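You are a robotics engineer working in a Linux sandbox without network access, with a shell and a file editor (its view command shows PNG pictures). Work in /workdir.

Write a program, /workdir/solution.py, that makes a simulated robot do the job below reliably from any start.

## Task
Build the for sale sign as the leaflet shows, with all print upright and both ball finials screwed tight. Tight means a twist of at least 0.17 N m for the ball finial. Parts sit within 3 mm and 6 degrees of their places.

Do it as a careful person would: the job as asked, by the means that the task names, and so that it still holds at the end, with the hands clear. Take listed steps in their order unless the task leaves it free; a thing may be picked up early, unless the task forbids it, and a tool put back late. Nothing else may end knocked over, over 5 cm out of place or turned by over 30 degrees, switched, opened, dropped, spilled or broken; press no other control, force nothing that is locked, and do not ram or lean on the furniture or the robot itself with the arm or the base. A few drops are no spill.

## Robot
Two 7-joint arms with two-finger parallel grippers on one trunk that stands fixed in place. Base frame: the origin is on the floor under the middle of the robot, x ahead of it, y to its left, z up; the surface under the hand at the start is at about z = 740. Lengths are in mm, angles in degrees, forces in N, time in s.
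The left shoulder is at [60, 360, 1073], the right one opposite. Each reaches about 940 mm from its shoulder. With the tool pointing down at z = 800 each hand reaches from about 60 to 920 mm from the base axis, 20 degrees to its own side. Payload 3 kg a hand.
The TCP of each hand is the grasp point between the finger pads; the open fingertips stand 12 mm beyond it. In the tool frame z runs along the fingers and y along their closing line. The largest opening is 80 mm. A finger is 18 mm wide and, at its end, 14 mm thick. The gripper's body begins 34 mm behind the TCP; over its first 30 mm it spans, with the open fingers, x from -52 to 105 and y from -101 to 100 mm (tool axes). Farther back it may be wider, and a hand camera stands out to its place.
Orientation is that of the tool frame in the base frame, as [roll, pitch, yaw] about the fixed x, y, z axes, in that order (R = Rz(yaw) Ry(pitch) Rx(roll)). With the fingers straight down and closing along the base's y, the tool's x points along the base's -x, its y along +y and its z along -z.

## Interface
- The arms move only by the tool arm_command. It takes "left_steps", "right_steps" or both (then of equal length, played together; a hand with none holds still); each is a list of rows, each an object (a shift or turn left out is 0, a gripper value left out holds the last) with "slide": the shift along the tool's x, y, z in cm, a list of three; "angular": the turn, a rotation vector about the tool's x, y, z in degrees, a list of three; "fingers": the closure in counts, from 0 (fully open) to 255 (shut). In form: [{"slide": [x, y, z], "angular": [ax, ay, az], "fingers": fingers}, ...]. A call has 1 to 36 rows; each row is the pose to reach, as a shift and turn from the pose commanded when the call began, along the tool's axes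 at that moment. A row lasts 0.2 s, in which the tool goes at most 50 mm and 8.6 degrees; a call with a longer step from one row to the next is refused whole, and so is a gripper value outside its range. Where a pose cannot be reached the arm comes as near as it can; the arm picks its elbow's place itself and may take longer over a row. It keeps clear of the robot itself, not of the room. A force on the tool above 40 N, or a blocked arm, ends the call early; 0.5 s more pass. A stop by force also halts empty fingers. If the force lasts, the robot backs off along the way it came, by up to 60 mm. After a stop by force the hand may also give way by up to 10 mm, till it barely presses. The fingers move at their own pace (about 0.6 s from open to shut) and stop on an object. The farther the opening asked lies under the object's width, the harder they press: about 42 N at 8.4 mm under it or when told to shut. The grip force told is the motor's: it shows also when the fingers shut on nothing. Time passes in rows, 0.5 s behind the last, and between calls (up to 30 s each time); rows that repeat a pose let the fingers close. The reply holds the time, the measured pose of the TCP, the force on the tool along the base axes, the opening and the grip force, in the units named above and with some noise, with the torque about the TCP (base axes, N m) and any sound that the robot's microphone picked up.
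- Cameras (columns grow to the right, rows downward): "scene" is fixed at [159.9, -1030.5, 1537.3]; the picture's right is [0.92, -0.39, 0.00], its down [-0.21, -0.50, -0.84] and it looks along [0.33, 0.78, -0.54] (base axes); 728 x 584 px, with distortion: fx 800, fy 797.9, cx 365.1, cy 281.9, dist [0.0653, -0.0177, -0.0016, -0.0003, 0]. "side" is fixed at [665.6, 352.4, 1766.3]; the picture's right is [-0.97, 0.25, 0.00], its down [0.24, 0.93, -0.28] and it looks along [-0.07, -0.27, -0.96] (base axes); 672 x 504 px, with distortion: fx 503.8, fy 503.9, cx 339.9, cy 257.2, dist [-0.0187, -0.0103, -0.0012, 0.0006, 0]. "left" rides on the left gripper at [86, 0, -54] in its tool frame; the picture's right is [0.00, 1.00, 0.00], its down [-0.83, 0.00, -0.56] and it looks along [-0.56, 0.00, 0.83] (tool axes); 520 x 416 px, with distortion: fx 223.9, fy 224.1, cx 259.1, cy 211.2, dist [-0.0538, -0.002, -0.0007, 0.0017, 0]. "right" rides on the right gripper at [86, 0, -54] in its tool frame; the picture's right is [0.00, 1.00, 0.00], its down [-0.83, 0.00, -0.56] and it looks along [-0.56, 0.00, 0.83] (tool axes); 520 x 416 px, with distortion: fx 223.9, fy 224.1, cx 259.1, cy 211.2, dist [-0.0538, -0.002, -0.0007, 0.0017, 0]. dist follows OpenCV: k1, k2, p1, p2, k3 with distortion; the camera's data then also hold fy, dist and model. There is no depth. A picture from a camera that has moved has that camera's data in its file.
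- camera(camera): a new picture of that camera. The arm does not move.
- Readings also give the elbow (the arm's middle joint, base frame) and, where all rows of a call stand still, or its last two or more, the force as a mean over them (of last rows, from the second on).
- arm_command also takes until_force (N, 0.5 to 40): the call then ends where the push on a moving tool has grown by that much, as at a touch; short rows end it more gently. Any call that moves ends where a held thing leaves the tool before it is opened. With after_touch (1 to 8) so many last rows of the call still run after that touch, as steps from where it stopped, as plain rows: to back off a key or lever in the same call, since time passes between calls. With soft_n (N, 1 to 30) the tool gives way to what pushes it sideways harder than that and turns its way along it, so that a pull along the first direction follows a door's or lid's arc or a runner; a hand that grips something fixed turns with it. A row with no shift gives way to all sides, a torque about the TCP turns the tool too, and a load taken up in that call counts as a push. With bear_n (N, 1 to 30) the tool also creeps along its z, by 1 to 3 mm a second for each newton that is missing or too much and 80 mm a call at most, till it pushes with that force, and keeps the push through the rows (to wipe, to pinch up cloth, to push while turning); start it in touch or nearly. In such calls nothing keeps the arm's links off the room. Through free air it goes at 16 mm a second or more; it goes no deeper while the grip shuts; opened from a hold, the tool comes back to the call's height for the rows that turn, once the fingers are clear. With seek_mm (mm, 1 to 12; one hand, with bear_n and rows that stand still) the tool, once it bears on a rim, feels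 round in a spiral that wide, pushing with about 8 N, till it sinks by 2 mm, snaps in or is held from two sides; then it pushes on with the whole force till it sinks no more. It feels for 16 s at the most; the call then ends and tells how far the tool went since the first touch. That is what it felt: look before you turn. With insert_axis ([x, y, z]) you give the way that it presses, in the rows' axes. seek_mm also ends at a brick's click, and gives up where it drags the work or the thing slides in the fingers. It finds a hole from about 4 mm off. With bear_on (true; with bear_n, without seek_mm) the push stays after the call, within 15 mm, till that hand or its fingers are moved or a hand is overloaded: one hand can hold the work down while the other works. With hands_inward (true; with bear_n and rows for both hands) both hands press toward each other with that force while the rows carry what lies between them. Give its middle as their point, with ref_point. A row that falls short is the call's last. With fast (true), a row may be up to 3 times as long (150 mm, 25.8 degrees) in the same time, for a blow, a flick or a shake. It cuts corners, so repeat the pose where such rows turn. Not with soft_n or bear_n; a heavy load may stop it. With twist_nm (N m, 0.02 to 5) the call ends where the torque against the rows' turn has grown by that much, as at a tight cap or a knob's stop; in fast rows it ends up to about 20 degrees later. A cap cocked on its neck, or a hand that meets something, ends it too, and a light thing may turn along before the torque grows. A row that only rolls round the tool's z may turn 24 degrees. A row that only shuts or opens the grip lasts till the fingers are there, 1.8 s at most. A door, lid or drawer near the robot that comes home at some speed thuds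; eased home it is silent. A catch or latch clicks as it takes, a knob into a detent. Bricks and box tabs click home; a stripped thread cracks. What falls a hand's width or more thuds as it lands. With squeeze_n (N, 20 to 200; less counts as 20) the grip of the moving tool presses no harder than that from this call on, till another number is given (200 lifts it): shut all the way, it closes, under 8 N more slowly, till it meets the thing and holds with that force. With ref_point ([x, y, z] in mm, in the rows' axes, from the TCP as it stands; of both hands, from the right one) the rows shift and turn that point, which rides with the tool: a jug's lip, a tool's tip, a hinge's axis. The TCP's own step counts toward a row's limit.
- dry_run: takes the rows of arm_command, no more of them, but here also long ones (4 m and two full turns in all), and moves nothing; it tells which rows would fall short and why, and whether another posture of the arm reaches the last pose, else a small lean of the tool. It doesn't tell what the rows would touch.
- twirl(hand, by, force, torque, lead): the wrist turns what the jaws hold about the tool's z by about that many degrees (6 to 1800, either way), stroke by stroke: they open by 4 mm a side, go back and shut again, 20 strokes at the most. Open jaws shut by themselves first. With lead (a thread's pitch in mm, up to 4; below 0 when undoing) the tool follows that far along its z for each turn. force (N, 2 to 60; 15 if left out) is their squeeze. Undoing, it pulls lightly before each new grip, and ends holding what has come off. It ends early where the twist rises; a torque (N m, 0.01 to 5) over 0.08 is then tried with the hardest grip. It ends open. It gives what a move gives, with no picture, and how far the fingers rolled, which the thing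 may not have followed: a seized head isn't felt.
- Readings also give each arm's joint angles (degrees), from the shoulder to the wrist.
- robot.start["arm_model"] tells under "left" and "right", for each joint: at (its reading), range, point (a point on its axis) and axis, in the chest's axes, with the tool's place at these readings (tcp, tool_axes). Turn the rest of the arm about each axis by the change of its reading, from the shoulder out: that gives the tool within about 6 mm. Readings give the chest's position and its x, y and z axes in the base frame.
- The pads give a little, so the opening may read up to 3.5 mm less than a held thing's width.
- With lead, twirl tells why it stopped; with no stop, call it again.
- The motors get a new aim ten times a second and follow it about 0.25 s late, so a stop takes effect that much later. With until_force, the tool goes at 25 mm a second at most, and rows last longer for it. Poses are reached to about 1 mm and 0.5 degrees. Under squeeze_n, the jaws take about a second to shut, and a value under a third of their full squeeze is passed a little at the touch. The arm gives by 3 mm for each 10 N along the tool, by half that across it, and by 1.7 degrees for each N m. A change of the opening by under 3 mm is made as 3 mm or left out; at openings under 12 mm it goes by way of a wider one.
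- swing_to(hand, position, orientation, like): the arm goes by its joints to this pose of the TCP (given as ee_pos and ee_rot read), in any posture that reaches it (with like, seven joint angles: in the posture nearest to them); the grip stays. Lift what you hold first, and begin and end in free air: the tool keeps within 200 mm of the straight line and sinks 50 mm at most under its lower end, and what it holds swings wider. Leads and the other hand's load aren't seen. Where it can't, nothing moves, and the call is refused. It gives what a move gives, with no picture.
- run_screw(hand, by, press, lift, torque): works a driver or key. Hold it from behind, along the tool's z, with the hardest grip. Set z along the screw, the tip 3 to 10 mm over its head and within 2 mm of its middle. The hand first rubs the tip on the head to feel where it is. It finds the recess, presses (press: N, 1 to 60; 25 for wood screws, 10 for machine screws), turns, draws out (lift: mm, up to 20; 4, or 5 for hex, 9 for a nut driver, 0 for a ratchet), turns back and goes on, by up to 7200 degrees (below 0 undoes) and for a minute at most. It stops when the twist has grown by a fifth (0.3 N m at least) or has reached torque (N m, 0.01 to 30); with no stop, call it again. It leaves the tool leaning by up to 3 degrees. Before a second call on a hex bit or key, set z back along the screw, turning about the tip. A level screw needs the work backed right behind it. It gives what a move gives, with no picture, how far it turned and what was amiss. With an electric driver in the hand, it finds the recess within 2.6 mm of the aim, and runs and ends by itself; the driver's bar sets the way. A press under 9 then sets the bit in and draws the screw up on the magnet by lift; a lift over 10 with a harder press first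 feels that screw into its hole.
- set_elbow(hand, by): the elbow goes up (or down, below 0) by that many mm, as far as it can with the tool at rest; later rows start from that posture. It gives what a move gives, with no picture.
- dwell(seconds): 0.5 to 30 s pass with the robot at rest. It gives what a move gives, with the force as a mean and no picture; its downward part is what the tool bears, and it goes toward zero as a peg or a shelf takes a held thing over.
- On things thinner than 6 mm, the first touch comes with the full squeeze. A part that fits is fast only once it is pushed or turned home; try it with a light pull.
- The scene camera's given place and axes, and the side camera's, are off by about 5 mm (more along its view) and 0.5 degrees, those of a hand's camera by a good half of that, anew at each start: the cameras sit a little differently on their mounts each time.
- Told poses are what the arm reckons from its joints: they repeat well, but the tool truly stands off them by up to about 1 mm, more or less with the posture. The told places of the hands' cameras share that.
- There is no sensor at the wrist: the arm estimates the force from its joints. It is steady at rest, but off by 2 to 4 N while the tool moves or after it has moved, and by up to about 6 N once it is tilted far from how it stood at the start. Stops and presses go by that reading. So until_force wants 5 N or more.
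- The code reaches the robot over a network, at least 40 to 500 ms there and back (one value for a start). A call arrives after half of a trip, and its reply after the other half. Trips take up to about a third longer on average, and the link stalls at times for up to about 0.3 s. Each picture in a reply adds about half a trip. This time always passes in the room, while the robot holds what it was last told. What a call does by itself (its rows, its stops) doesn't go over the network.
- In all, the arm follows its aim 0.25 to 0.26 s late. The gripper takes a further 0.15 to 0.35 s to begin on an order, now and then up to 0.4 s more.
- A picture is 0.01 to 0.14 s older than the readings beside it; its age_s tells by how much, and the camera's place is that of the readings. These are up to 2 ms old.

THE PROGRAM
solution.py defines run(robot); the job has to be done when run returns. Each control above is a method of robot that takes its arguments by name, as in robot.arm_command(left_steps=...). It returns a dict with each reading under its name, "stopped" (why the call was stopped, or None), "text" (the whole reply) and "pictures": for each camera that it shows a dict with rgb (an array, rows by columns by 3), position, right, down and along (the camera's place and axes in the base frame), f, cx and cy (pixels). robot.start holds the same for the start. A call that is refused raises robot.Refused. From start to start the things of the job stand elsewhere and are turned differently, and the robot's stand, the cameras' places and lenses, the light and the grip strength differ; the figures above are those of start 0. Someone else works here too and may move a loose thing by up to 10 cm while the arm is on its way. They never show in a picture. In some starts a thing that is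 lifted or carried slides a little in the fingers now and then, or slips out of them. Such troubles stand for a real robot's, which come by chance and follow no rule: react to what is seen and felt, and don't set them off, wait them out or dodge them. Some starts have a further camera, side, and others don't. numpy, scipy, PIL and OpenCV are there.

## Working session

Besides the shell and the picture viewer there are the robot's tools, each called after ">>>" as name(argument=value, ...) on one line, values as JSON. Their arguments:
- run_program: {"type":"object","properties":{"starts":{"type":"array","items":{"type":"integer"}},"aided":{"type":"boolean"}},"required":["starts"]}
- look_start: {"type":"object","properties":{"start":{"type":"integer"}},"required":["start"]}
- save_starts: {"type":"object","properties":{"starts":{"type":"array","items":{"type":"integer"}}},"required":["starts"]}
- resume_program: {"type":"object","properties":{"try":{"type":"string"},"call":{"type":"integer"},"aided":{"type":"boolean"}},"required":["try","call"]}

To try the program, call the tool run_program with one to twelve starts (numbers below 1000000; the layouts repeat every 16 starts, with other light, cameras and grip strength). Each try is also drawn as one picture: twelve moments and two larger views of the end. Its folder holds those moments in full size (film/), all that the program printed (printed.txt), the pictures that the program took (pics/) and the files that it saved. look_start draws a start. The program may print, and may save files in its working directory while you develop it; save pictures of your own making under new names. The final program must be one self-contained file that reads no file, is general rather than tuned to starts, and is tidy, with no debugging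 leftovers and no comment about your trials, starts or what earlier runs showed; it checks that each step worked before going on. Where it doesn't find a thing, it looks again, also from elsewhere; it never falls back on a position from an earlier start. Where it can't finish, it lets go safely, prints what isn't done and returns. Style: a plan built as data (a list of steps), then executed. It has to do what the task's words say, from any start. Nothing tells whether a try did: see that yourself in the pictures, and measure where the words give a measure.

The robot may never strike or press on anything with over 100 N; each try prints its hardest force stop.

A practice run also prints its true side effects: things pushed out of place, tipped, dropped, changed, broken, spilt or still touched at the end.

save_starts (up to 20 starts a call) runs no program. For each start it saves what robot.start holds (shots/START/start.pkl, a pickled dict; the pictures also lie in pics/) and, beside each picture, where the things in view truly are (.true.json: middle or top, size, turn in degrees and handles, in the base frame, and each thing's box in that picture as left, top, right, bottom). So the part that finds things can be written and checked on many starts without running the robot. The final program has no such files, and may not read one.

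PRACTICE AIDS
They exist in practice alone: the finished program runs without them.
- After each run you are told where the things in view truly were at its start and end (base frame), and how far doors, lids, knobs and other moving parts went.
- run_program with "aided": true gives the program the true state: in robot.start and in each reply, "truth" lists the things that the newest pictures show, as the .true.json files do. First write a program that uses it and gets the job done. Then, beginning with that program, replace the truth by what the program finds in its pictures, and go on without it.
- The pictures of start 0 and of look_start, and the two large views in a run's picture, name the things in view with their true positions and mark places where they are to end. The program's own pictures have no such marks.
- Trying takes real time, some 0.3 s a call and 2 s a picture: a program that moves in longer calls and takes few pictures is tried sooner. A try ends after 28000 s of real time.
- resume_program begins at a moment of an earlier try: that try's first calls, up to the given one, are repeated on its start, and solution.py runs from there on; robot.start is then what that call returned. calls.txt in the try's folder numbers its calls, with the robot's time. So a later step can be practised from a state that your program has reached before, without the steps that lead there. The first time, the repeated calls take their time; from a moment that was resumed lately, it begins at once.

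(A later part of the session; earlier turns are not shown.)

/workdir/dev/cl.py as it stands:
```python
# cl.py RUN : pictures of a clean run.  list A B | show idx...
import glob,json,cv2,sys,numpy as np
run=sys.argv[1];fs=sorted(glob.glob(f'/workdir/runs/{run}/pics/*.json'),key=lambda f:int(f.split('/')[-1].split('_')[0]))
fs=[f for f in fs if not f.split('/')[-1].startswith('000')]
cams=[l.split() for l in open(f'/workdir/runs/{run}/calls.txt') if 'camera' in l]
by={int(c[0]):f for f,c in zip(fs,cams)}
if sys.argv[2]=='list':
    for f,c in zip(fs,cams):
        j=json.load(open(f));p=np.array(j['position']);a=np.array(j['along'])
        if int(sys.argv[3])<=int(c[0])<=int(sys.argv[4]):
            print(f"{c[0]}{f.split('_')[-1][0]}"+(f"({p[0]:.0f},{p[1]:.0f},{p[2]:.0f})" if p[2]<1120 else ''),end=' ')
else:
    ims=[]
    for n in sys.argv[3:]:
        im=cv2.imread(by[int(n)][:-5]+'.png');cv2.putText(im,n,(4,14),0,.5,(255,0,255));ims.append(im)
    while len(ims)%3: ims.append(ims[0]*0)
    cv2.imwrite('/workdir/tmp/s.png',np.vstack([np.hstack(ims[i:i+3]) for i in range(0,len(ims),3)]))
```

```bash
cd /workdir; ls runs | tail -12; cat runs/061_start221/printed.txt | head -60; wc -l runs/061_start221/calls.txt; sed -n 284,296p src/h_builder.py; cat src/g_arm.py
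```

```text
060_start210
060_start211
060_start212
060_start213
060_start214
061_start215
061_start216
061_start217
061_start218
061_start219
061_start220
061_start221
Setback: the part has slipped out of the right hand.
Setback: the orange tile does not go in.
Setback: the orange tile does not go in.
Setback: the right hand is stopped on its way.
Setback: the orange tile does not go in.
Setback: the orange tile does not go in.
Setback: the orange tile has not stayed where it was put.
Setback: the orange tile has not stayed where it was put.
Setback: the orange tile has not stayed where it was put.
Setback: the left hand is stopped on its way.
Setback: the left hand is stopped on its way.
Setback: the left hand is stopped on its way.
Setback: the left hand is stopped on its way.
Setback: the left hand is stopped on its way.
Stopped: the left hand is stopped on its way. Not done: fit orange tile, fit teal tile, fit green tile, fit holder, fit pack, fit pen.
1420 runs/061_start221/calls.txt
        arm.grip(self.widest(part, above, [80, 60, 40, choice.width + 8]))
        views = [self.look(arm)]
        arm.go(max(reach.hover, moved(above, 20 * UP), key=lambda at: at[2, 3]))
        arm.ease_to(above)
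        shift = self.scene.sighted(part, views + [self.look(arm)], reach.tool)
        if shift is None:
            self.lose(part)
            raise Trouble(f"the {part.name} is not where it was")
        tool = shift @ reach.tool
        arm.grip(self.widest(part, tool, choice.width + np.array([24, 16, 10, FINGER_ROOM])))
        arm.ease_to(moved(tool, 20 * way))
        skimming = np.ptp(carry(inv(tool) @ part.boxes()[0], CORNERS)[:, 2]) < 9
        arm.go(moved(tool, -3 * skimming * way), 3, until_force=6 if skimming else 8)


# ---------------------------------------------------------------- the arms

THREAD = 1.25           # mm a turn


def counts(opening):
    return int(round(255 * (1 - opening / 80)))


def line(start, end, step=40.0):
    """Poses from start to end, no more than step apart."""
    length, angle = apart(start, end)
    rows = int(max(length / step, angle / min(8, step))) + 1
    return [between(start, end, row / rows) for row in range(1, rows + 1)]


class Arm:
    """One arm with its last readings. `aim` is the pose that it was told to hold."""

    def __init__(self, robot, side):
        self.robot, self.side, self.chain = robot, side, Chain(robot.start, side)
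        self.width = None       # of the part in its fingers
        self.note(robot.start)

    def note(self, reply, path=None):
        """Takes in the reply to a move along a path; tells whether the hand got to its end."""
        rot = Rotation.from_euler("xyz", reply[self.side + "_ee_rot"], degrees=True)
        self.at, self.stopped = pose(reply[self.side + "_ee_pos"], rot.as_matrix()), reply["stopped"]
        self.joints, self.opening = np.array(reply[self.side + "_joint angles"]), reply[self.side + "_opening"]
        arrived = bool(path) and not self.stopped and max(apart(path[-1], self.at)) < 4
        if path and "on the row's line" in reply["text"]:
            passed = np.array([at for a, b in zip([self.aim] + path, path) for at in [a] + line(a, b, 0.2)])
            self.aim = passed[np.linalg.norm(passed[:, :3, 3] - self.at[:3, 3], axis=1).argmin()]
        else:
            self.aim = path[-1] if arrived else self.at
        if self.width and ("left the tool" in reply["text"] or not self.pinches(self.width)):
            self.width = None
            raise Trouble(f"the part has slipped out of the {self.side} hand")
        return arrived

    def pinches(self, width):
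        return max(width - 3.6, 1.5) < self.opening < width + 2

    def rows(self, path, opening=None):
        fingers = {} if opening is None else {"fingers": counts(opening)}
        return [{"slide": (step[:3, 3] / 10).round(4).tolist(), "angular": rotvec(step[:3, :3]).round(4).tolist(), **fingers}
                for step in inv(self.aim) @ np.array(path)]

    def follow(self, path, opening=None, **options):
        """Moves along the poses; tells whether it got to the last."""
        return all(self.note(self.robot.arm_command(**{self.side + "_steps": self.rows(piece, opening)}, **options), piece)
                   for piece in (path[first:first + 36] for first in range(0, len(path), 36)))

    def go(self, target, step=40.0, **options):
        return self.follow(line(self.aim, target, step), **options)

    def lift(self, height, step=40.0, **options):
        return self.go(moved(self.aim, height * UP), step, **options)

    def ease_to(self, target):
        """Goes to a pose among the things, gently enough to stop at a touch."""
        if not self.go(target, until_force=14):
            raise Trouble(f"the {self.side} hand is stopped on its way")

    def land(self, target, run_up=6.0):
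        """Comes down on a pose exactly, allowing for what the arm stands off its aim on such a way."""
        aim = target
        for _ in range(3):
            above = moved(aim, run_up * UP)
            if not self.follow(line(self.aim, above, 5) + line(above, aim, 2), until_force=8):
                return
            error = target @ inv(self.at)
            if np.linalg.norm((target - self.at)[:2, 3]) < 0.3 and apart(target, self.at)[1] < 0.2:
                return
            aim = error @ aim

    def seek(self):
        """Feels round for a hole under the held part."""
        rows = self.rows([self.aim] * 2)
        self.note(self.robot.arm_command(**{self.side + "_steps": rows}, bear_n=8, seek_mm=2.5,
                                         insert_axis=(-self.aim[2, :3]).tolist()))

    def twirl(self, by, torque, squeeze):
        """Screws down what lies between the fingers; tells whether its twist has risen to a torque."""
        reply = self.robot.twirl(hand=self.side, by=by, force=squeeze, torque=torque, lead=THREAD)
        self.note(reply)
        return "rose to the torque" in reply["text"]

    def wring(self, start, squeeze):
        """Gives a screwed-down part a last brisk stroke from a pose. The pads slip on it before the thread takes harm."""
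        self.go(start, opening=45)
        self.follow([self.aim], 0, squeeze_n=squeeze)
        self.follow([self.aim @ flat(0, 0, 0, angle) for angle in (23, 46, 69, 92)])
        self.follow([self.aim], 45, squeeze_n=200)

    def grip(self, opening):
        self.width = None
        self.follow([self.aim], opening)

    def swing(self, target, joints=None, splits=3):
        """Goes to a pose high above the table by the joints, if need be in several stages."""
        joints = self.chain.solve(target[None])[0][0] if joints is None else joints
        angles = Rotation.from_matrix(target[:3, :3]).as_euler("xyz", degrees=True)
        try:
            return self.note(self.robot.swing_to(hand=self.side, position=target[:3, 3].tolist(),
                                                 orientation=angles.tolist(), like=joints.tolist()), [target])
        except self.robot.Refused:
            half = (self.joints + joints) / 2
            stage = self.chain.frames(half)[3]
            stage[2, 3] = max(stage[2, 3], TRANSIT)
            return splits > 0 and self.swing(stage, half, splits - 1) and self.swing(target, joints, splits - 1)

    def draw_back(self):
        """Goes straight toward its own side for a stretch; tells whether it got anywhere."""
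        start, way = self.at, (np.array(self.own(420, 400, 0)) - self.at[:3, 3]) * (1, 1, 0)
        self.go(moved(self.aim, unit(way) * min(np.linalg.norm(way), 220)))
        return apart(start, self.at)[0] > 20

    def hand(self):
        return self.at @ hand_boxes(self.opening)

    def boxes(self):
        return np.concatenate([self.hand(), link_boxes(self.chain, self.joints)])

    def own(self, x, y, z):
        """A place on this arm's side of the table."""
        return x, y * np.sign(self.chain.shoulder[1]), z


def together(arms, paths, opening=None, **options):
    """Moves both arms at once along paths of equal length; tells whether they got to the ends."""
    reply = arms[0].robot.arm_command(**{arm.side + "_steps": arm.rows(path, opening) for arm, path in zip(arms, paths)}, **options)
    return all([arm.note(reply, path) for arm, path in zip(arms, paths)])
```

```bash
cd /workdir; head -3 runs/061_start221/calls.txt | cut -c1-300; ls runs/061_start221; ls runs/061_start221/film; python3 dev/cl.py 061_start221 list 850 1420
```

```text
1 1.2 s arm_command
2 3.9 s swing_to
3 5.2 s arm_command
calls.txt
film
film.png
pics
printed.txt
solution.py
00_0s.png
01_66s.png
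02_156s.png
03_274s.png
04_439s.png
05_740s.png
06_1152s.png
07_1418s.png
08_1746s.png
09_2306s.png
10_2850s.png
11_3413s.png
853l(792,121,816) 854r(887,-130,847) 860l(792,121,816) 861r(886,-128,849) 867l(792,121,816) 868r(886,-134,847) 874l(792,121,816) 875r(890,-133,846) 881l(792,121,816) 882r(887,-131,848) 888l(792,121,816) 889r(886,-132,848) 895l(792,121,816) 896r(890,-131,845) 902l(792,121,816) 903r(887,-129,848) 909l(792,121,816) 910r(887,-130,847) 916l(792,121,816) 917r(889,-131,846) 923l(792,121,816) 924r(887,-128,847) 933l 935l 937l 939l 941l 943l 948l 949r 964r 965l 983l(859,112,815) 984r(880,-139,853) 986l(859,112,815) 987r(874,-139,857) 992l(859,112,815) 993r(872,-136,850) 999l(859,112,815) 1000r(876,-133,845) 1025r 1027r 1029r 1031r 1033r 1035r 1039l 1041l 1043l 1045l 1047l 1049l 1053r(725,-258,964) 1057r(907,-208,964) 1061r(694,-85,1039) 1066l(718,56,920) 1070l(867,59,894) 1074l(820,-50,1051) 1086l(692,154,894) 1090l(838,119,869) 1094l(649,32,913) 1106r 1108r 1110r 1112r 1114r 1116r 1120l 1122l 1124l 1126l 1128l 1130l 1133l(703,76,918) 1137l(852,80,893) 1141l(783,-16,922) 1153l(655,162,894) 1157l(784,145,895) 1161l(606,42,894) 1166r 1168r 1170r 1172r 1174r 1176r 1180l 1182l 1184l 1186l 1188l 1190l 1193l(691,96,919) 1197l(838,98,957) 1201l(733,-36,995) 1213r 1215r 1217r 1219r 1221r 1223r 1227l 1229l 1231l 1233l 1235l 1237l 1240l(684,107,919) 1244l(832,110,957) 1248l(634,-13,919) 1252l 1259r 1261r 1263r 1265r 1267r 1269r 1273l 1275l 1277l 1279l 1281l 1283l 1286l 1293r 1295r 1297r 1299r 1301r 1303r 1307l 1309l 1311l 1313l 1315l 1317l 1320l 1327r 1329r 1331r 1333r 1335r 1337r 1341l 1343l 1345l 1347l 1349l 1351l 1354l 1361r 1363r 1365r 1367r 1369r 1371r 1375l 1377l 1379l 1381l 1383l 1385l 1388l 1395r 1397r 1399r 1401r 1403r 1405r 1409l 1411l 1413l 1415l 1417l 1419l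 
```

```bash
cd /workdir; python3 dev/cl.py 061_start221 list 560 850; echo; python3 dev/cl.py 061_start221 show 853 854 923 924 999 1000 1066 1070 1074; sed -n 995,1024p runs/061_start221/calls.txt | tr '\n' ';'
```

```text
562l(792,122,814) 563r(880,-138,868) 565l(792,122,814) 566r(881,-133,861) 571l(792,122,814) 572r(882,-131,853) 576l(792,122,814) 577r(881,-129,854) 583l(792,122,814) 584r(882,-128,853) 590l(792,122,814) 591r(880,-126,853) 597l(792,122,814) 598r(882,-128,853) 604l(792,122,814) 605r(882,-126,852) 611l(792,122,814) 612r(882,-124,852) 617l(792,122,814) 618r(881,-131,853) 624l(792,122,814) 625r(883,-128,853) 630l(792,122,814) 631r(879,-127,854) 637l(792,122,814) 638r(880,-128,854) 644l(792,122,814) 645r(882,-128,853) 651l(792,122,814) 652r(883,-127,855) 658l(792,122,814) 659r(881,-127,853) 665l(792,122,814) 666r(881,-128,853) 672l(792,122,814) 673r(882,-126,853) 682l 684l 686l 688l 690l 692l 697l 698r 713r 714l 732l(794,121,816) 733r(889,-139,862) 735l(794,122,816) 736r(888,-134,854) 741l(794,122,816) 742r(881,-136,856) 766l 768l 770l 772l 774l 776l 784l(795,120,940) 785r(888,-136,991) 794l 796l 798l 800l 802l 804l 811l(792,121,815) 812r(881,-138,872) 814l(792,121,815) 815r(886,-136,855) 818l(792,121,816) 819r(887,-136,846) 825l(792,121,816) 826r(889,-134,844) 832l(792,121,816) 833r(889,-130,846) 839l(792,121,816) 840r(886,-129,848) 846l(792,121,816) 847r(887,-131,848) 
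995 2293.0 s arm_command;996 2294.8 s arm_command;997 2296.5 s arm_command;998 2298.8 s arm_command;999 2298.9 s camera;1000 2299.0 s camera;1001 2301.7 s arm_command;1002 2302.9 s arm_command;1003 2304.2 s arm_command;1004 2305.2 s arm_command;1005 2306.4 s arm_command;1006 2307.4 s arm_command;1007 2308.2 s arm_command;1008 2309.5 s arm_command;1009 2310.7 s arm_command;1010 2312.2 s arm_command;1011 2313.2 s arm_command;1012 2314.5 s arm_command;1013 2315.5 s arm_command;1014 2316.9 s arm_command;1015 2318.1 s arm_command;1016 2319.5 s arm_command;1017 2320.4 s arm_command;1018 2322.4 s arm_command;1019 2327.0 s swing_to;1020 2332.5 s arm_command;1021 2335.1 s arm_command;1022 2340.6 s swing_to;1023 2341.9 s arm_command;1024 2343.6 s swing_to;
```

View /workdir/tmp/s.png

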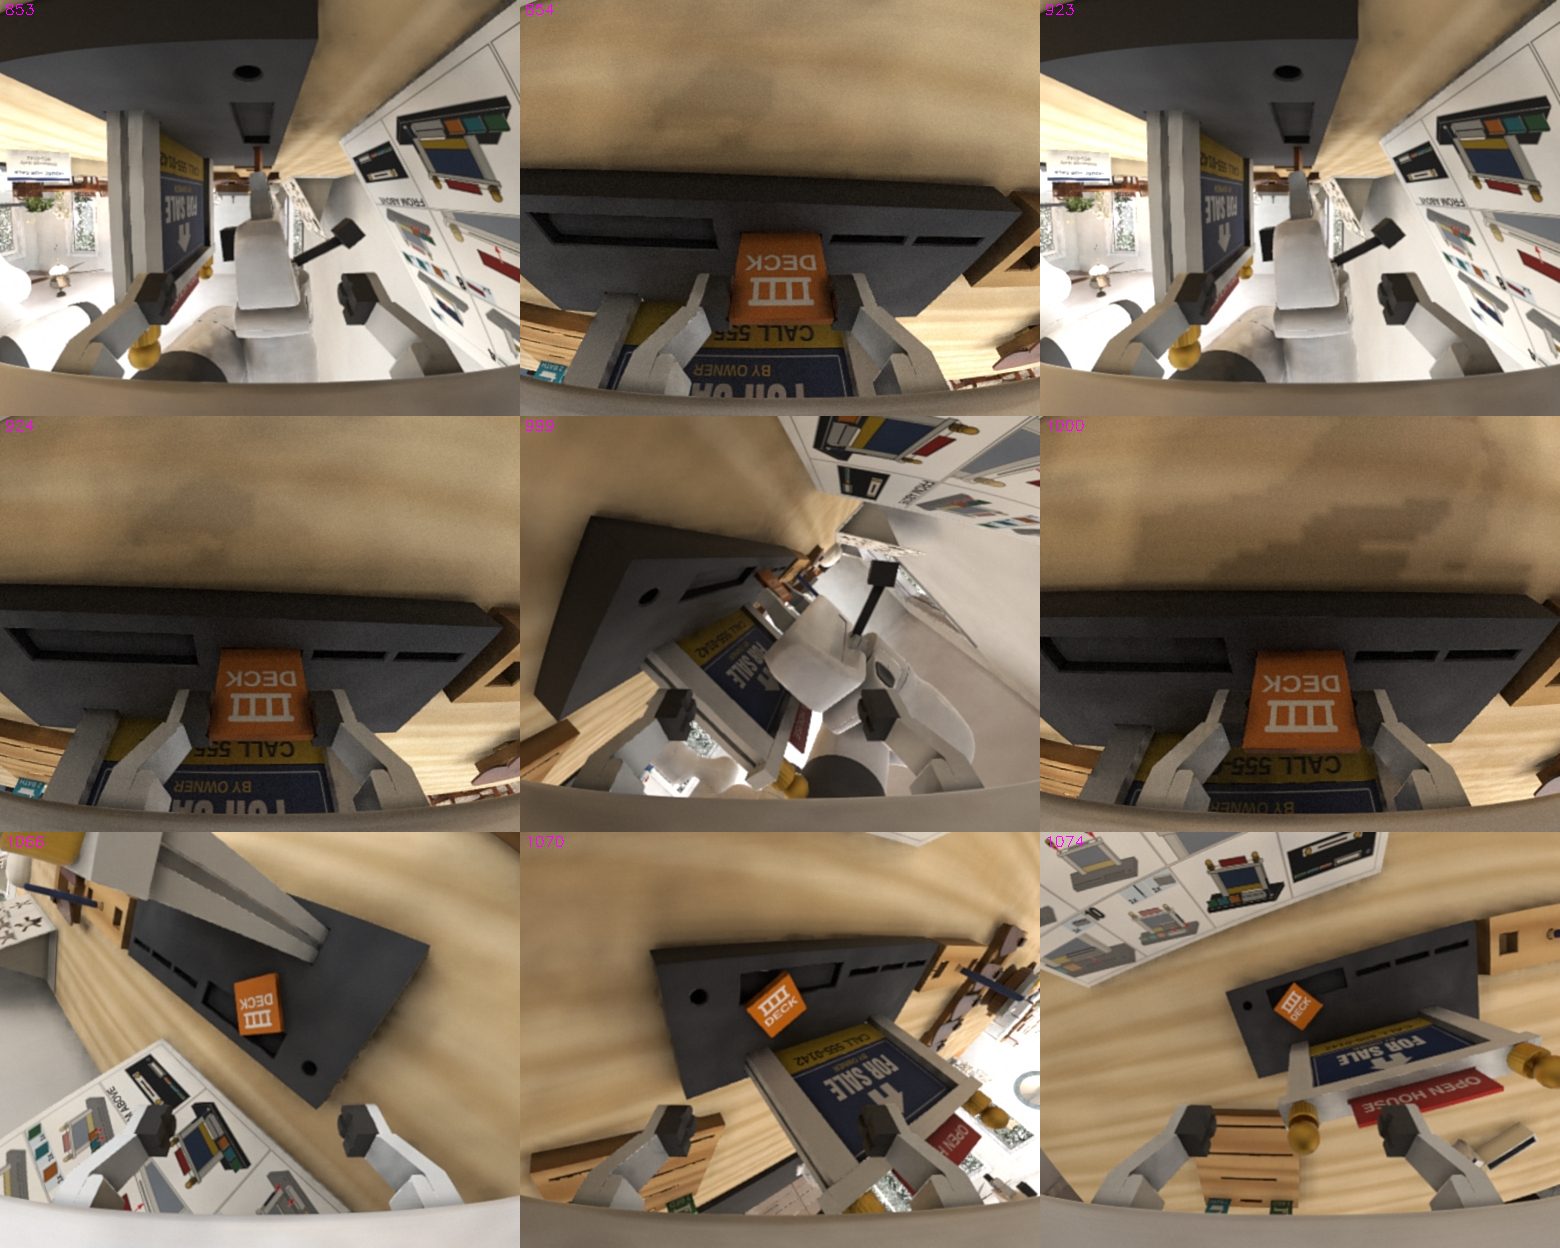

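```bash
cd /workdir; cat > tmp/z.py <<'E'
import glob,json,cv2,sys,numpy as np
run='061_start221';fs=sorted(glob.glob(f'/workdir/runs/{run}/pics/*.json'),key=lambda f:int(f.split('/')[-1].split('_')[0]))
fs=[f for f in fs if not f.split('/')[-1].startswith('000')]
cams=[l.split() for l in open(f'/workdir/runs/{run}/calls.txt') if 'camera' in l]
by={int(c[0]):f for f,c in zip(fs,cams)}
ims=[]
for n in (562,565,571,576,583,590,811,814,818,853,888,923):
    im=cv2.imread(by[n][:-5]+'.png')[110:240,210:310]; im=cv2.resize(im,None,fx=4,fy=4,interpolation=cv2.INTER_CUBIC);cv2.putText(im,str(n),(4,14),0,.5,(255,0,255));ims.append(im)
cv2.imwrite('/workdir/tmp/s.png',np.vstack([np.hstack(ims[i:i+4]) for i in range(0,12,4)]))
E
python3 tmp/z.py; cat dev/hook.py; cat dev/cfg.py; cat dev/build.sh dev/final.sh
```

```text
# ================= dev hook
import pickle as _pk, time as _tm
np.set_printoptions(suppress=True,linewidth=220,precision=1)
_LOG=open('log.txt','w')
def log(*a): print(*a,file=_LOG,flush=True)
NAMES={'sign base':'base','phone strip':'strip','for sale panel':'panel','open house plate':'plate','green feature tile':'green tile','teal feature tile':'teal tile','orange feature tile':'orange tile','grooved post':'post','top rail':'rail','card holder':'holder','business card pack':'pack','desk pen':'pen','ball finial':'finial','slotted panel holder':'rack','post holder':'stand'}
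_SAID={}
def compare(b,arm,blinds):
    s=b.robot;out=[]
    s.pic.update(ver=2,belief=[(t.name,t.pose,t.fitted,t is b.held) for t in b.scene.things],mounts=dict(b.scene.mounts),grip=b.hold and b.hold.grip,blinds=blinds,tone=b.tones[arm.side],tools={k:a.at for k,a in b.arms.items()},steps=[t.steps and PLAN.index(t.steps[0]) for t in b.scene.things]);_pk.dump(s.pic,s.f);s.f.flush()
    for t in s.truth or []:
        mine=[m for m in b.scene.named(NAMES.get(t['name'])) if m.pose is not None]
        if not mine: continue
        c=np.array(t['centre']);m=min(mine,key=lambda m:np.linalg.norm(m.middle()-c));d=c-m.middle()+15.5*m.pose[:3,2]*(m.name=='pen')
        if m.name=='base': d[2]=0
        dt=t['tilt']-np.degrees(np.arccos(m.pose[2,2].clip(-1,1)))
        dy=0 if m.kind.round else (t['yaw']-yaw_of(m.pose)+90)%180-90
        if m is b.held: out.append(f'HELD {m.name} tool{d@arm.at[:3,:3]} dz {d[2]:.1f} dtilt {dt:.0f} dyaw {dy:.1f}')
        elif np.linalg.norm(np.r_[d,dt/2,dy/2]-_SAID.get(id(m),0))>2.3:
            _SAID[id(m)]=np.r_[d,dt/2,dy/2];out.append(f'TRUE {m.name} {d} dtilt {dt:.0f} dyaw {dy:.0f}')
    log(f'  #{s.n} camera {arm.side}',*out)
class Spy:
    def __init__(s,robot): s.r=robot;s.start=robot.start;s.Refused=robot.Refused;s.n=0;s.last=robot.start;s.f=open('pics.pkl','wb');s.resumed()
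    def resumed(s):
        if not all(k in s.start.get('pictures',{}) for k in('left','right')):
            s.start=s.last={**s.start,'pictures':{k:s.r.camera(camera=k)['pictures'][k] for k in('left','right','scene')}}
    def __getattr__(s,name):
        def call(**kw):
            try: r=getattr(s.r,name)(**kw)
            except s.Refused as e: log('  REFUSED',name,str(e)[:300]);raise
            s.n+=1
            if name=='camera':
                c=dict(r['pictures'][kw['camera']]);c.update(side=kw['camera'],n=s.n,truth=r.get('truth'),last={k:v for k,v in s.last.items() if k.startswith(('left_','right_','time'))})
                s.truth=r.get('truth');s.pic=c;return r
            if name=='dry_run': return r
            s.last=r
            skip=('left_','right_','chest','time','left joints','right joints','stops so far','truth')
            txt=' | '.join(l[:200] for l in r['text'].split('\n') if l and not l.startswith(skip)).replace("the force on the tool changed by as much as was asked; the commanded pose now lies on the row's line, as far along as the tool got",'TOUCH')
            for side in [kw['hand']] if 'hand' in kw else [k[:-6] for k in kw if k.endswith('_steps')] or ['left','right']:
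                opt={k:v for k,v in kw.items() if k not in('hand','position','orientation','like','insert_axis') and not k.endswith('_steps')}
                st=kw.get(side+'_steps',[])
                if st and 'fingers' in st[-1]: opt['f']=round(80-st[-1]['fingers']/255*80)
                log(f'  #{s.n} {r["time"]:.0f}s {name[:5]} {side[0]} n{len(st)}',r[side+'_ee_pos'],'F',r[side+'_wrist_force'],'o',r[side+'_opening'],f'g{r[side+"_gripper_force"]:.0f}'*(r[side+'_gripper_force']>3),opt or '',txt)
            return r
        return call

STOP_AT=4;CLEAN=[]
DROP={n:0 for n in KINDS};DROP['panel']=1
#!/bin/bash
# build.sh [dev files...]
cd /workdir; cat src/*.py > solution.py; for f in "$@"; do cat dev/$f >> solution.py; done; python3 -m py_compile solution.py; wc -l solution.py
#!/bin/bash
cd /workdir; cat src/*.py | grep -v '#DEV' | python3 -c "
import sys,re
t=sys.stdin.read()
t=re.sub(r'\n{4,}','\n\n\n',t)
open('solution.py','w').write(t)"
python3 -m py_compile solution.py; wc -l solution.py
```

View /workdir/tmp/s.png

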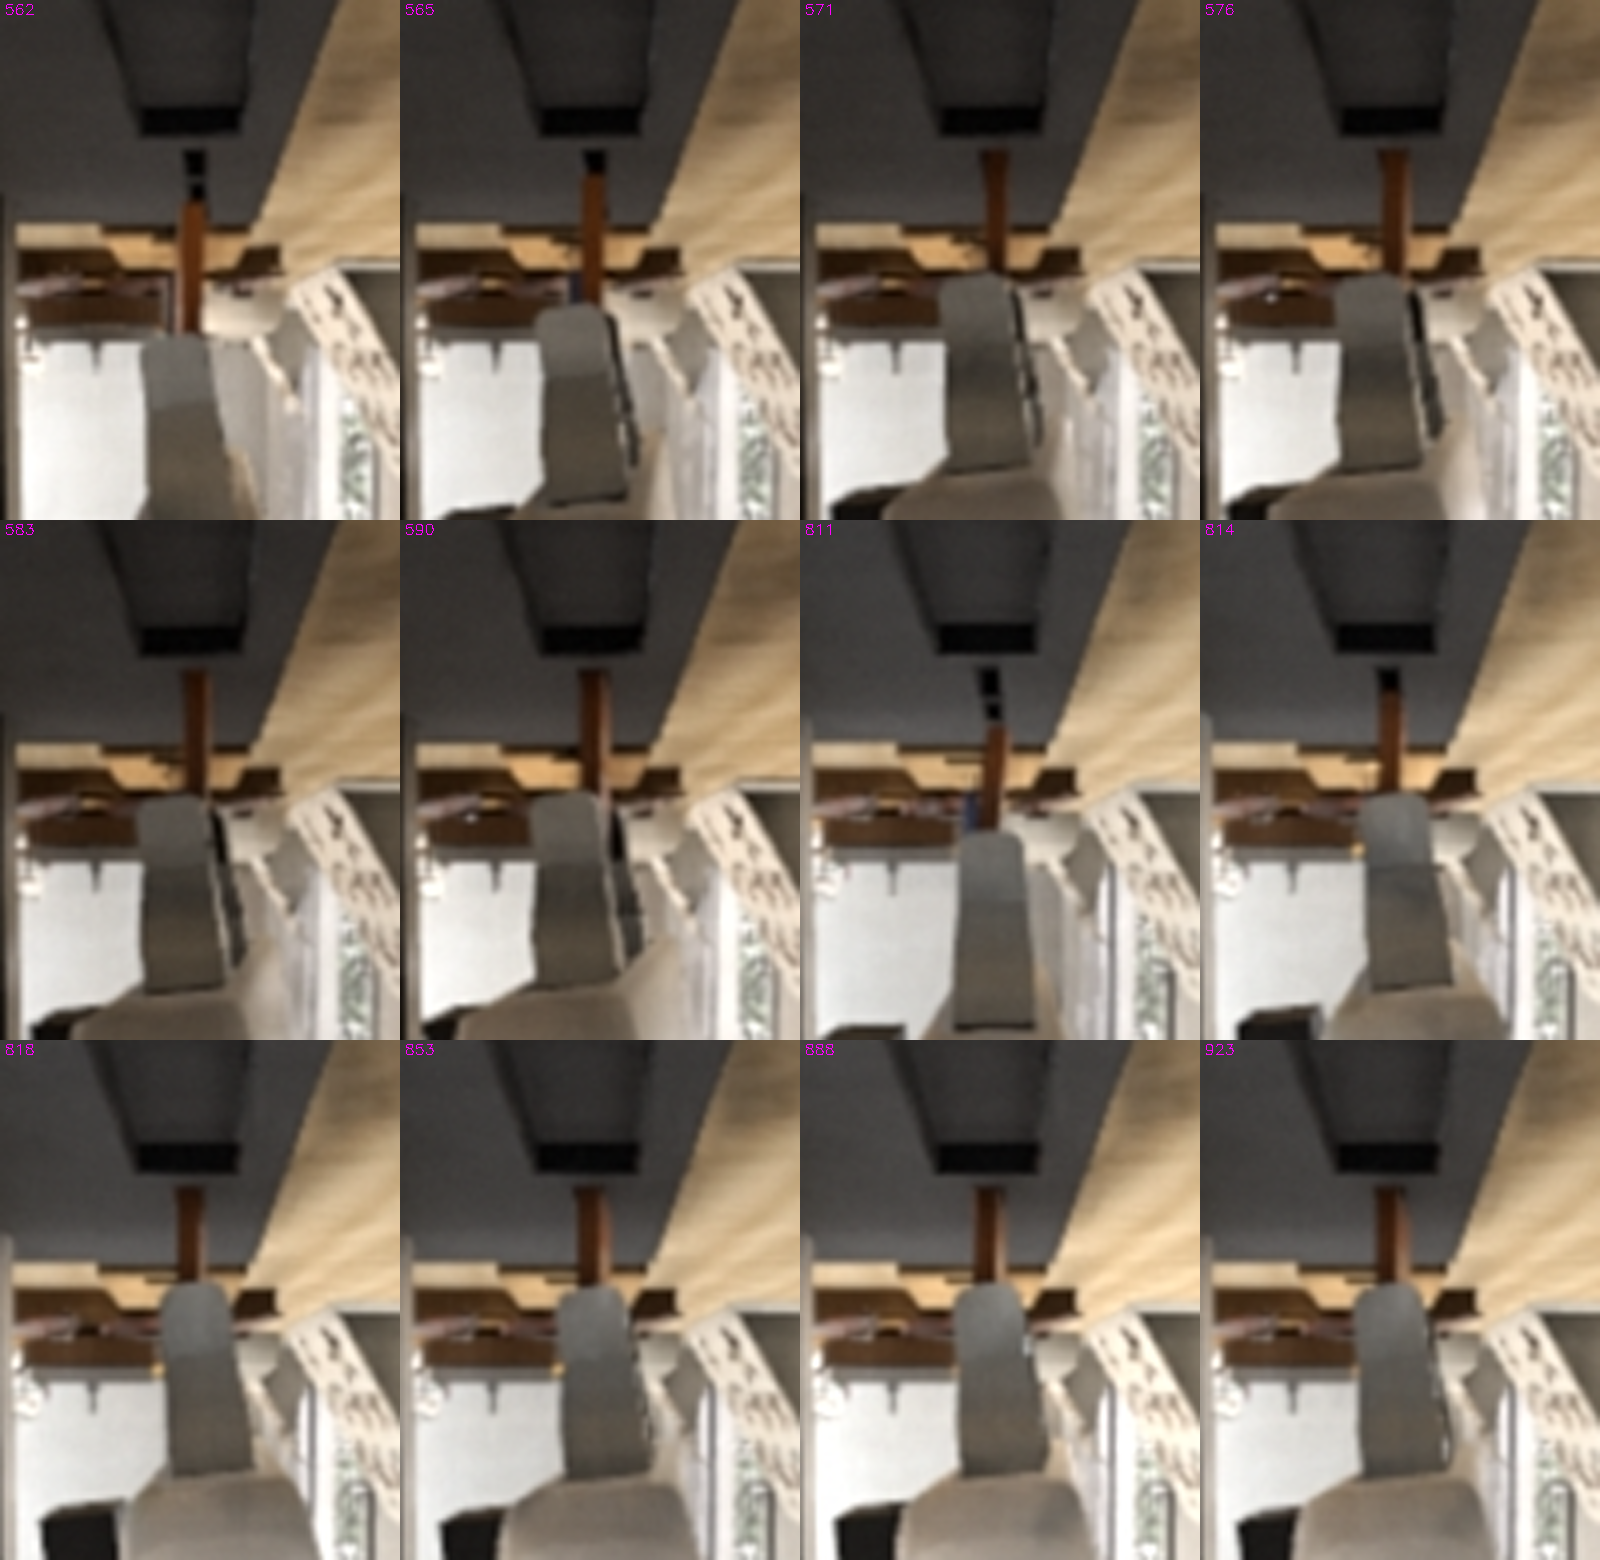

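```bash
cd /workdir; python3 dev/cl.py 061_start221 list 380 565; grep -n "poke\|sink\|HELD\|TAKE\|MOVE" runs/055_start182/log.txt | grep -n -A40 "TAKE teal" | cut -c1-170 | head -70
```

```text
381r 382l(469,115,1113) 399l(778,35,1018) 400r(760,-276,1002) 402l(778,35,1018) 403r(758,-275,998) 408l(778,35,1018) 409r(759,-276,986) 413l(778,35,1018) 414r(758,-276,1036) 439r(814,-174,1072) 443r(611,-228,1072) 447r(765,-292,1072) 451r 454r(466,48,892) 464r 466r 468r 470r 472r 474r 478l 480l 482l 484l 486l 488l 492r(406,48,935) 496r(590,189,935) 500r(572,48,935) 504r 507r(465,48,892) 519l(468,26,1018) 520r(712,-201,1003) 522l(468,26,1018) 523r(714,-200,997) 528l(468,26,1018) 529r(714,-200,988) 535l(468,26,1018) 536r(713,-201,984) 540l(468,26,1018) 541r(713,-201,1027) 547r 550r(517,123,896) 562l(792,122,814) 563r(880,-138,868) 565l(792,122,814) 53:870:TAKE teal tile left 13 w 6.0 [-23.   0.  36.] z [ 0.6  0.  -0.8] tilt 38
54-885:MOVE ('seat', 9, 38, None)
55-918:   poke [0. 0.] 0.0 foot [0.8 0.3 0. ] 0.7
56-931:   poke [0. 0.] 0.0 foot [2.4 0.7 0.5] 1.4
57-934:MOVE ('hand', 42, 53, (array([20.,  0., 23.]), array([-0.7,  0. , -0.7]), np.float64(6.0)))
58-958:MOVE ('seat', 11, 45, None)
59-993:   poke [0. 0.] 0.0 foot [ 0.7  0.7 -1.1] -1.0
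60-1004:   poke [0. 0.] 0.0 foot [-0.7  0.2 -0.7] -0.6
61-1017:   poke [0.  0.7] 0.0 foot [-0.2  0.8 -0.7] -0.5
62-1030:   poke [ 0.  -0.7] 0.0 foot [-0.1 -0.7 -0.8] -0.6
63-1043:   poke [0.7 0. ] 0.0 foot [ 1.   0.8 -1.6] -1.6
64-1056:   poke [-0.7  0. ] 0.0 foot [-0.9  0.8 -0.6] -0.6
65-1069:   poke [0. 0.] 1.8 foot [-0.2  0.2 -0.7] -0.7
66-1082:   poke [0. 0.] -1.8 foot [-0.2  0.3 -0.9] -0.8
67-1095:   poke [0.6 0.7] 0.0 foot [-0.   1.4 -0.7] -0.6
68-1108:   poke [-0.6 -0.7] 0.0 foot [-1.3 -0.8 -0.8] -0.7
69-1121:   poke [ 0.6 -0.7] 0.0 foot [-0.4 -1.  -1. ] -0.9
70-1134:   poke [-0.6  0.7] 0.0 foot [-0.4  1.  -1. ] -0.8
71-1145:   poke [0.  1.3] 0.0 foot [-0.1  1.4 -0.8] -0.8
72-1158:   poke [ 0.  -1.3] 0.0 foot [-0.5 -1.2 -0.8] -0.8
73-1171:   poke [1.4 0. ] 0.0 foot [ 1.8 -0.  -2.5] -2.4
74-1173:   sink left 4.6 height 4.4
75-1176:   sink left 6.2 height 4.4
76-1179:   sink left 6.4 height 4.4
77-1182:   sink left 6.3 height 4.4
78-1185:   sink left 5.7 height 4.4
79-1188:   sink left 6.2 height 4.4
80-1191:   sink left 6.2 height 4.4
81-1194:   sink left 5.8 height 4.4
82-1219:MOVE ('seat', 20, 45, None)
83-1253:   poke [0. 0.] 0.0 foot [-0.4 -0.  -1.3] -1.3
84-1266:   poke [0. 0.] 0.0 foot [-0.2  0.1 -1.2] -1.2
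85-1277:   poke [0.  0.7] 0.0 foot [ 0.9  0.8 -1.6] -1.6
86-1288:   poke [ 0.  -0.7] 0.0 foot [-0.3 -0.6 -1.5] -1.3
87-1301:   poke [0.7 0. ] 0.0 foot [ 1.5  0.2 -2.5] -2.5
88-1303:   sink left 4.8 height 4.4
89-1306:   sink left 5.9 height 4.4
90-1309:   sink left 5.8 height 4.4
91-1312:   sink left 5.9 height 4.4
92-1315:   sink left 4.7 height 4.4
93-1318:   sink left 5.8 height 4.4
```

```bash
cd /workdir; cat > tmp/z.py <<'E'
import glob,json,cv2,sys,numpy as np
run='061_start221';fs=sorted(glob.glob(f'/workdir/runs/{run}/pics/*.json'),key=lambda f:int(f.split('/')[-1].split('_')[0]))
fs=[f for f in fs if not f.split('/')[-1].startswith('000')]
cams=[l.split() for l in open(f'/workdir/runs/{run}/calls.txt') if 'camera' in l]
by={int(c[0]):f for f,c in zip(fs,cams)}
ims=[]
for n in (563,566,572,577,584,598,605,666,673,812,815,819,847,917,924):
    im=cv2.imread(by[n][:-5]+'.png')[195:275,195:325]; im=(255*(im/255.)**0.5).astype(np.uint8); im=cv2.resize(im,None,fx=4,fy=4,interpolation=cv2.INTER_CUBIC);cv2.putText(im,str(n),(4,14),0,.5,(255,0,255));ims.append(im)
cv2.imwrite('/workdir/tmp/s.png',np.vstack([np.hstack(ims[i:i+3]) for i in range(0,15,3)]))
E
python3 tmp/z.py; sed -n 975,1005p runs/055_start182/log.txt | cut -c1-220; sed -n 1160,1180p runs/055_start182/log.txt | cut -c1-220; sed -n 1318,1420p runs/055_start182/log.txt | grep -v "#" | cut -c1-200
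```

```text
  #633 camera left
  #634 camera right
   anchor right [-0.   0.2  0.2] s 0.5 0.89 0.62
   anchor left [ 0.3 -0.2 -1. ] s 0.6 0.83 0.67
   anchor right [0.  0.  0.2] s 0.5 0.89 0.62
   gauge [-0. -0. -0.] [-0. -0. -0.] s 0.79 0.86 0.73
   print teal tile 0 50
  #635 1680s arm_c r n5 [686.3, -67.0, 789.4] F [0.4, 1.3, -0.9] o 5.4 g30 {'until_force': 8} 
  #636 1682s arm_c r n6 [686.5, -66.7, 789.7] F [0.2, 0.0, -1.8] o 5.4 g30 {'until_force': 8} 
  #637 1684s arm_c r n6 [686.5, -67.5, 789.6] F [0.0, 0.6, -2.2] o 5.4 g30 {'until_force': 8} 
  #638 1686s arm_c r n7 [686.8, -67.6, 785.8] F [0.0, 0.8, -1.7] o 5.4 g30 {'until_force': 5} stopped in row 6 (right hand): TOUCH
  #639 camera left
  #640 camera right
   anchor right [-0.   0.2  0.3] s 0.49 0.99 0.67
   anchor left [ 0.4 -0.4 -1. ] s 0.64 0.87 0.72
   anchor right [-0.   0.1  0.2] s 0.49 0.99 0.67
   gauge [0.  0.1 0. ] [-0.  0.  0.] s 0.8 0.77 0.69
   print teal tile 0 50
   poke [0. 0.] 0.0 foot [ 0.7  0.7 -1.1] -1.0
  #641 1689s arm_c r n4 [687.0, -66.7, 792.6] F [0.0, 1.1, -3.0] o 5.4 g30 {'until_force': 12} 
  #642 1691s arm_c r n5 [686.8, -66.6, 789.3] F [0.2, 1.8, -1.5] o 5.4 g30 {'until_force': 8} 
  #643 1693s arm_c r n7 [687.0, -66.3, 786.2] F [0.1, 1.4, -1.2] o 5.4 g30 {'until_force': 5} stopped in row 7 (right hand): TOUCH
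  #644 camera left
  #645 camera right
   anchor right [-0.1 -0.   0.2] s 0.53 0.97 0.67
   anchor left [ 0.6 -0.3 -0.9] s 0.62 0.77 0.64
   anchor right [-0.   0.   0.2] s 0.53 0.97 0.67
   gauge [0. 0. 0.] [-0.1  0.  -0. ] s 0.8 0.72 0.65
   print teal tile 0 50
   poke [0. 0.] 0.0 foot [-0.7  0.2 -0.7] -0.6
  #646 1696s arm_c r n4 [686.7, -66.7, 793.0] F [-0.1, 0.6, -2.2] o 5.4 g30 {'until_force': 12} 
  #729 1821s arm_c r n5 [685.1, -67.9, 789.4] F [0.6, 0.8, -1.1] o 5.4 g30 {'until_force': 8} 
  #730 1823s arm_c r n6 [685.8, -68.4, 789.5] F [1.1, 1.4, -1.7] o 5.4 g30 {'until_force': 8} 
  #731 1825s arm_c r n6 [685.6, -67.9, 789.3] F [-0.1, 0.5, -1.2] o 5.4 g30 {'until_force': 8} 
  #732 1827s arm_c r n7 [685.8, -68.5, 784.5] F [-0.1, 0.1, -1.7] o 5.4 g30 {'until_force': 5} stopped in row 7 (right hand): TOUCH
  #733 camera left
  #734 camera right
   anchor right [-0.   0.2  0.2] s 0.52 0.99 0.7
   anchor left [ 0.6 -0.4 -0.9] s 0.61 0.74 0.61
   anchor right [-0.  -0.   0.2] s 0.51 0.99 0.7
   gauge [0.  0.3 0. ] [-0.2  0.   0.4] s 0.74 0.79 0.69
   print teal tile 0 50
   poke [1.4 0. ] 0.0 foot [ 1.8 -0.  -2.5] -2.4
  #735 1830s arm_c r n3 [685.5, -68.5, 784.0] F [-0.2, -0.5, -1.6] o 5.4 g30 {'until_force': 6} stopped in row 3 (right hand): TOUCH
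   sink left 4.6 height 4.4
  #736 1831s arm_c r n2 [686.3, -67.1, 786.1] F [-0.9, -1.3, -1.2] o 5.4 g30 {'until_force': 10} 
  #737 1832s arm_c r n4 [685.1, -67.2, 785.6] F [-0.5, -0.6, -0.8] o 5.4 g30 {'until_force': 6} stopped in row 3 (right hand): TOUCH
   sink left 6.2 height 4.4
  #738 1833s arm_c r n2 [686.5, -67.1, 786.9] F [0.2, 1.1, -1.9] o 5.4 g30 {'until_force': 10} 
  #739 1835s arm_c r n4 [686.6, -66.9, 785.8] F [0.2, 1.4, -1.4] o 5.4 g30 {'until_force': 6} stopped in row 4 (right hand): TOUCH
   sink left 6.4 height 4.4
  #740 1836s arm_c r n2 [685.7, -66.3, 787.2] F [0.5, 1.3, -1.8] o 5.4 g30 {'until_force': 10} 
   sink left 5.8 height 4.4
   sink left 5.8 height 4.4
   sink left 5.8 height 4.4
TROUBLE the teal tile does not go in
   follow base [0.64, 0.66, 0.07, 0.1, 0.08, 0.08, 0.06] 0.92 [1.2 0.2] 0
   follow rack [0.8, 0.8, 0.71, 0.25, 0.26, 0.17, 0.17, 0.15, 0.15] 0.97 [-0.4 -0.1] 0
   follow stand [0.7, 0.7, 0.7, 0.23, 0.23, 0.19, 0.19] 0.99 [-0.1 -0.7] 0
AWKWARD []
MOVE ('seat', 30, 45, None)
   lookout 16.8 [ 51.8 237.8 -70.2]
   anchor right [-1.  -0.1 -0.1] s 0.43 0.86 0.58
   anchor left [ 1.8 -0.5  1.4] s 0.57 0.94 0.73
   anchor right [-0.  -0.  -0.1] s 0.43 0.86 0.58
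   gauge [-2.3 -0.3  1.2] [ 0.  -1.8 -0. ] s 0.61 1.0 0.78
   print teal tile 0 50
   anchor right [ 0.  -0.   0.2] s 0.37 0.92 0.51
   anchor left [ 2.1 -0.8  1.2] s 0.57 0.94 0.71
   anchor right [0.  0.  0.2] s 0.37 0.92 0.51
   gauge [-1.1  0.   0.3] [ 0.1  1.3 -0.1] s 0.76 0.95 0.89
   print teal tile 0 50
   anchor right [-0.   0.2  0.3] s 0.36 0.97 0.55
   anchor left [ 2.2 -0.9  1.2] s 0.54 0.93 0.67
   anchor right [-0.   0.   0.3] s 0.36 0.97 0.54
   gauge [ 0.  -0.1  0. ] [-0.2  0.   0.2] s 0.44 1.0 0.62
   print teal tile 0 50
   poke [0. 0.] 0.0 foot [-0.6 -0.1 -5.3] -5.3
   sink left 0.5 height 6.1
   anchor right [-0.  -0.1 -0.4] s 0.76 0.91 0.79
   anchor left [ 2.2 -0.9  1.2] s 0.54 0.94 0.68
   anchor right [-0.  -0.  -0.4] s 0.75 0.91 0.78
   seated teal tile [0.3 0.1 0.2] 0.1 s 0.95 0.96 near 0.87 0.87
   print teal tile 3 50
TAKE green tile right 0 w 6.0 [ 0.  0. 36.] z [-0.3  0.  -1. ] tilt 15
   sighted [0.  0.7] -0.3 s 0.92 0.94 bar 0.66
MOVE ('seat', 0, 15, None)
   lookout 25.8 [-167.   -87.6 -155.1]
```

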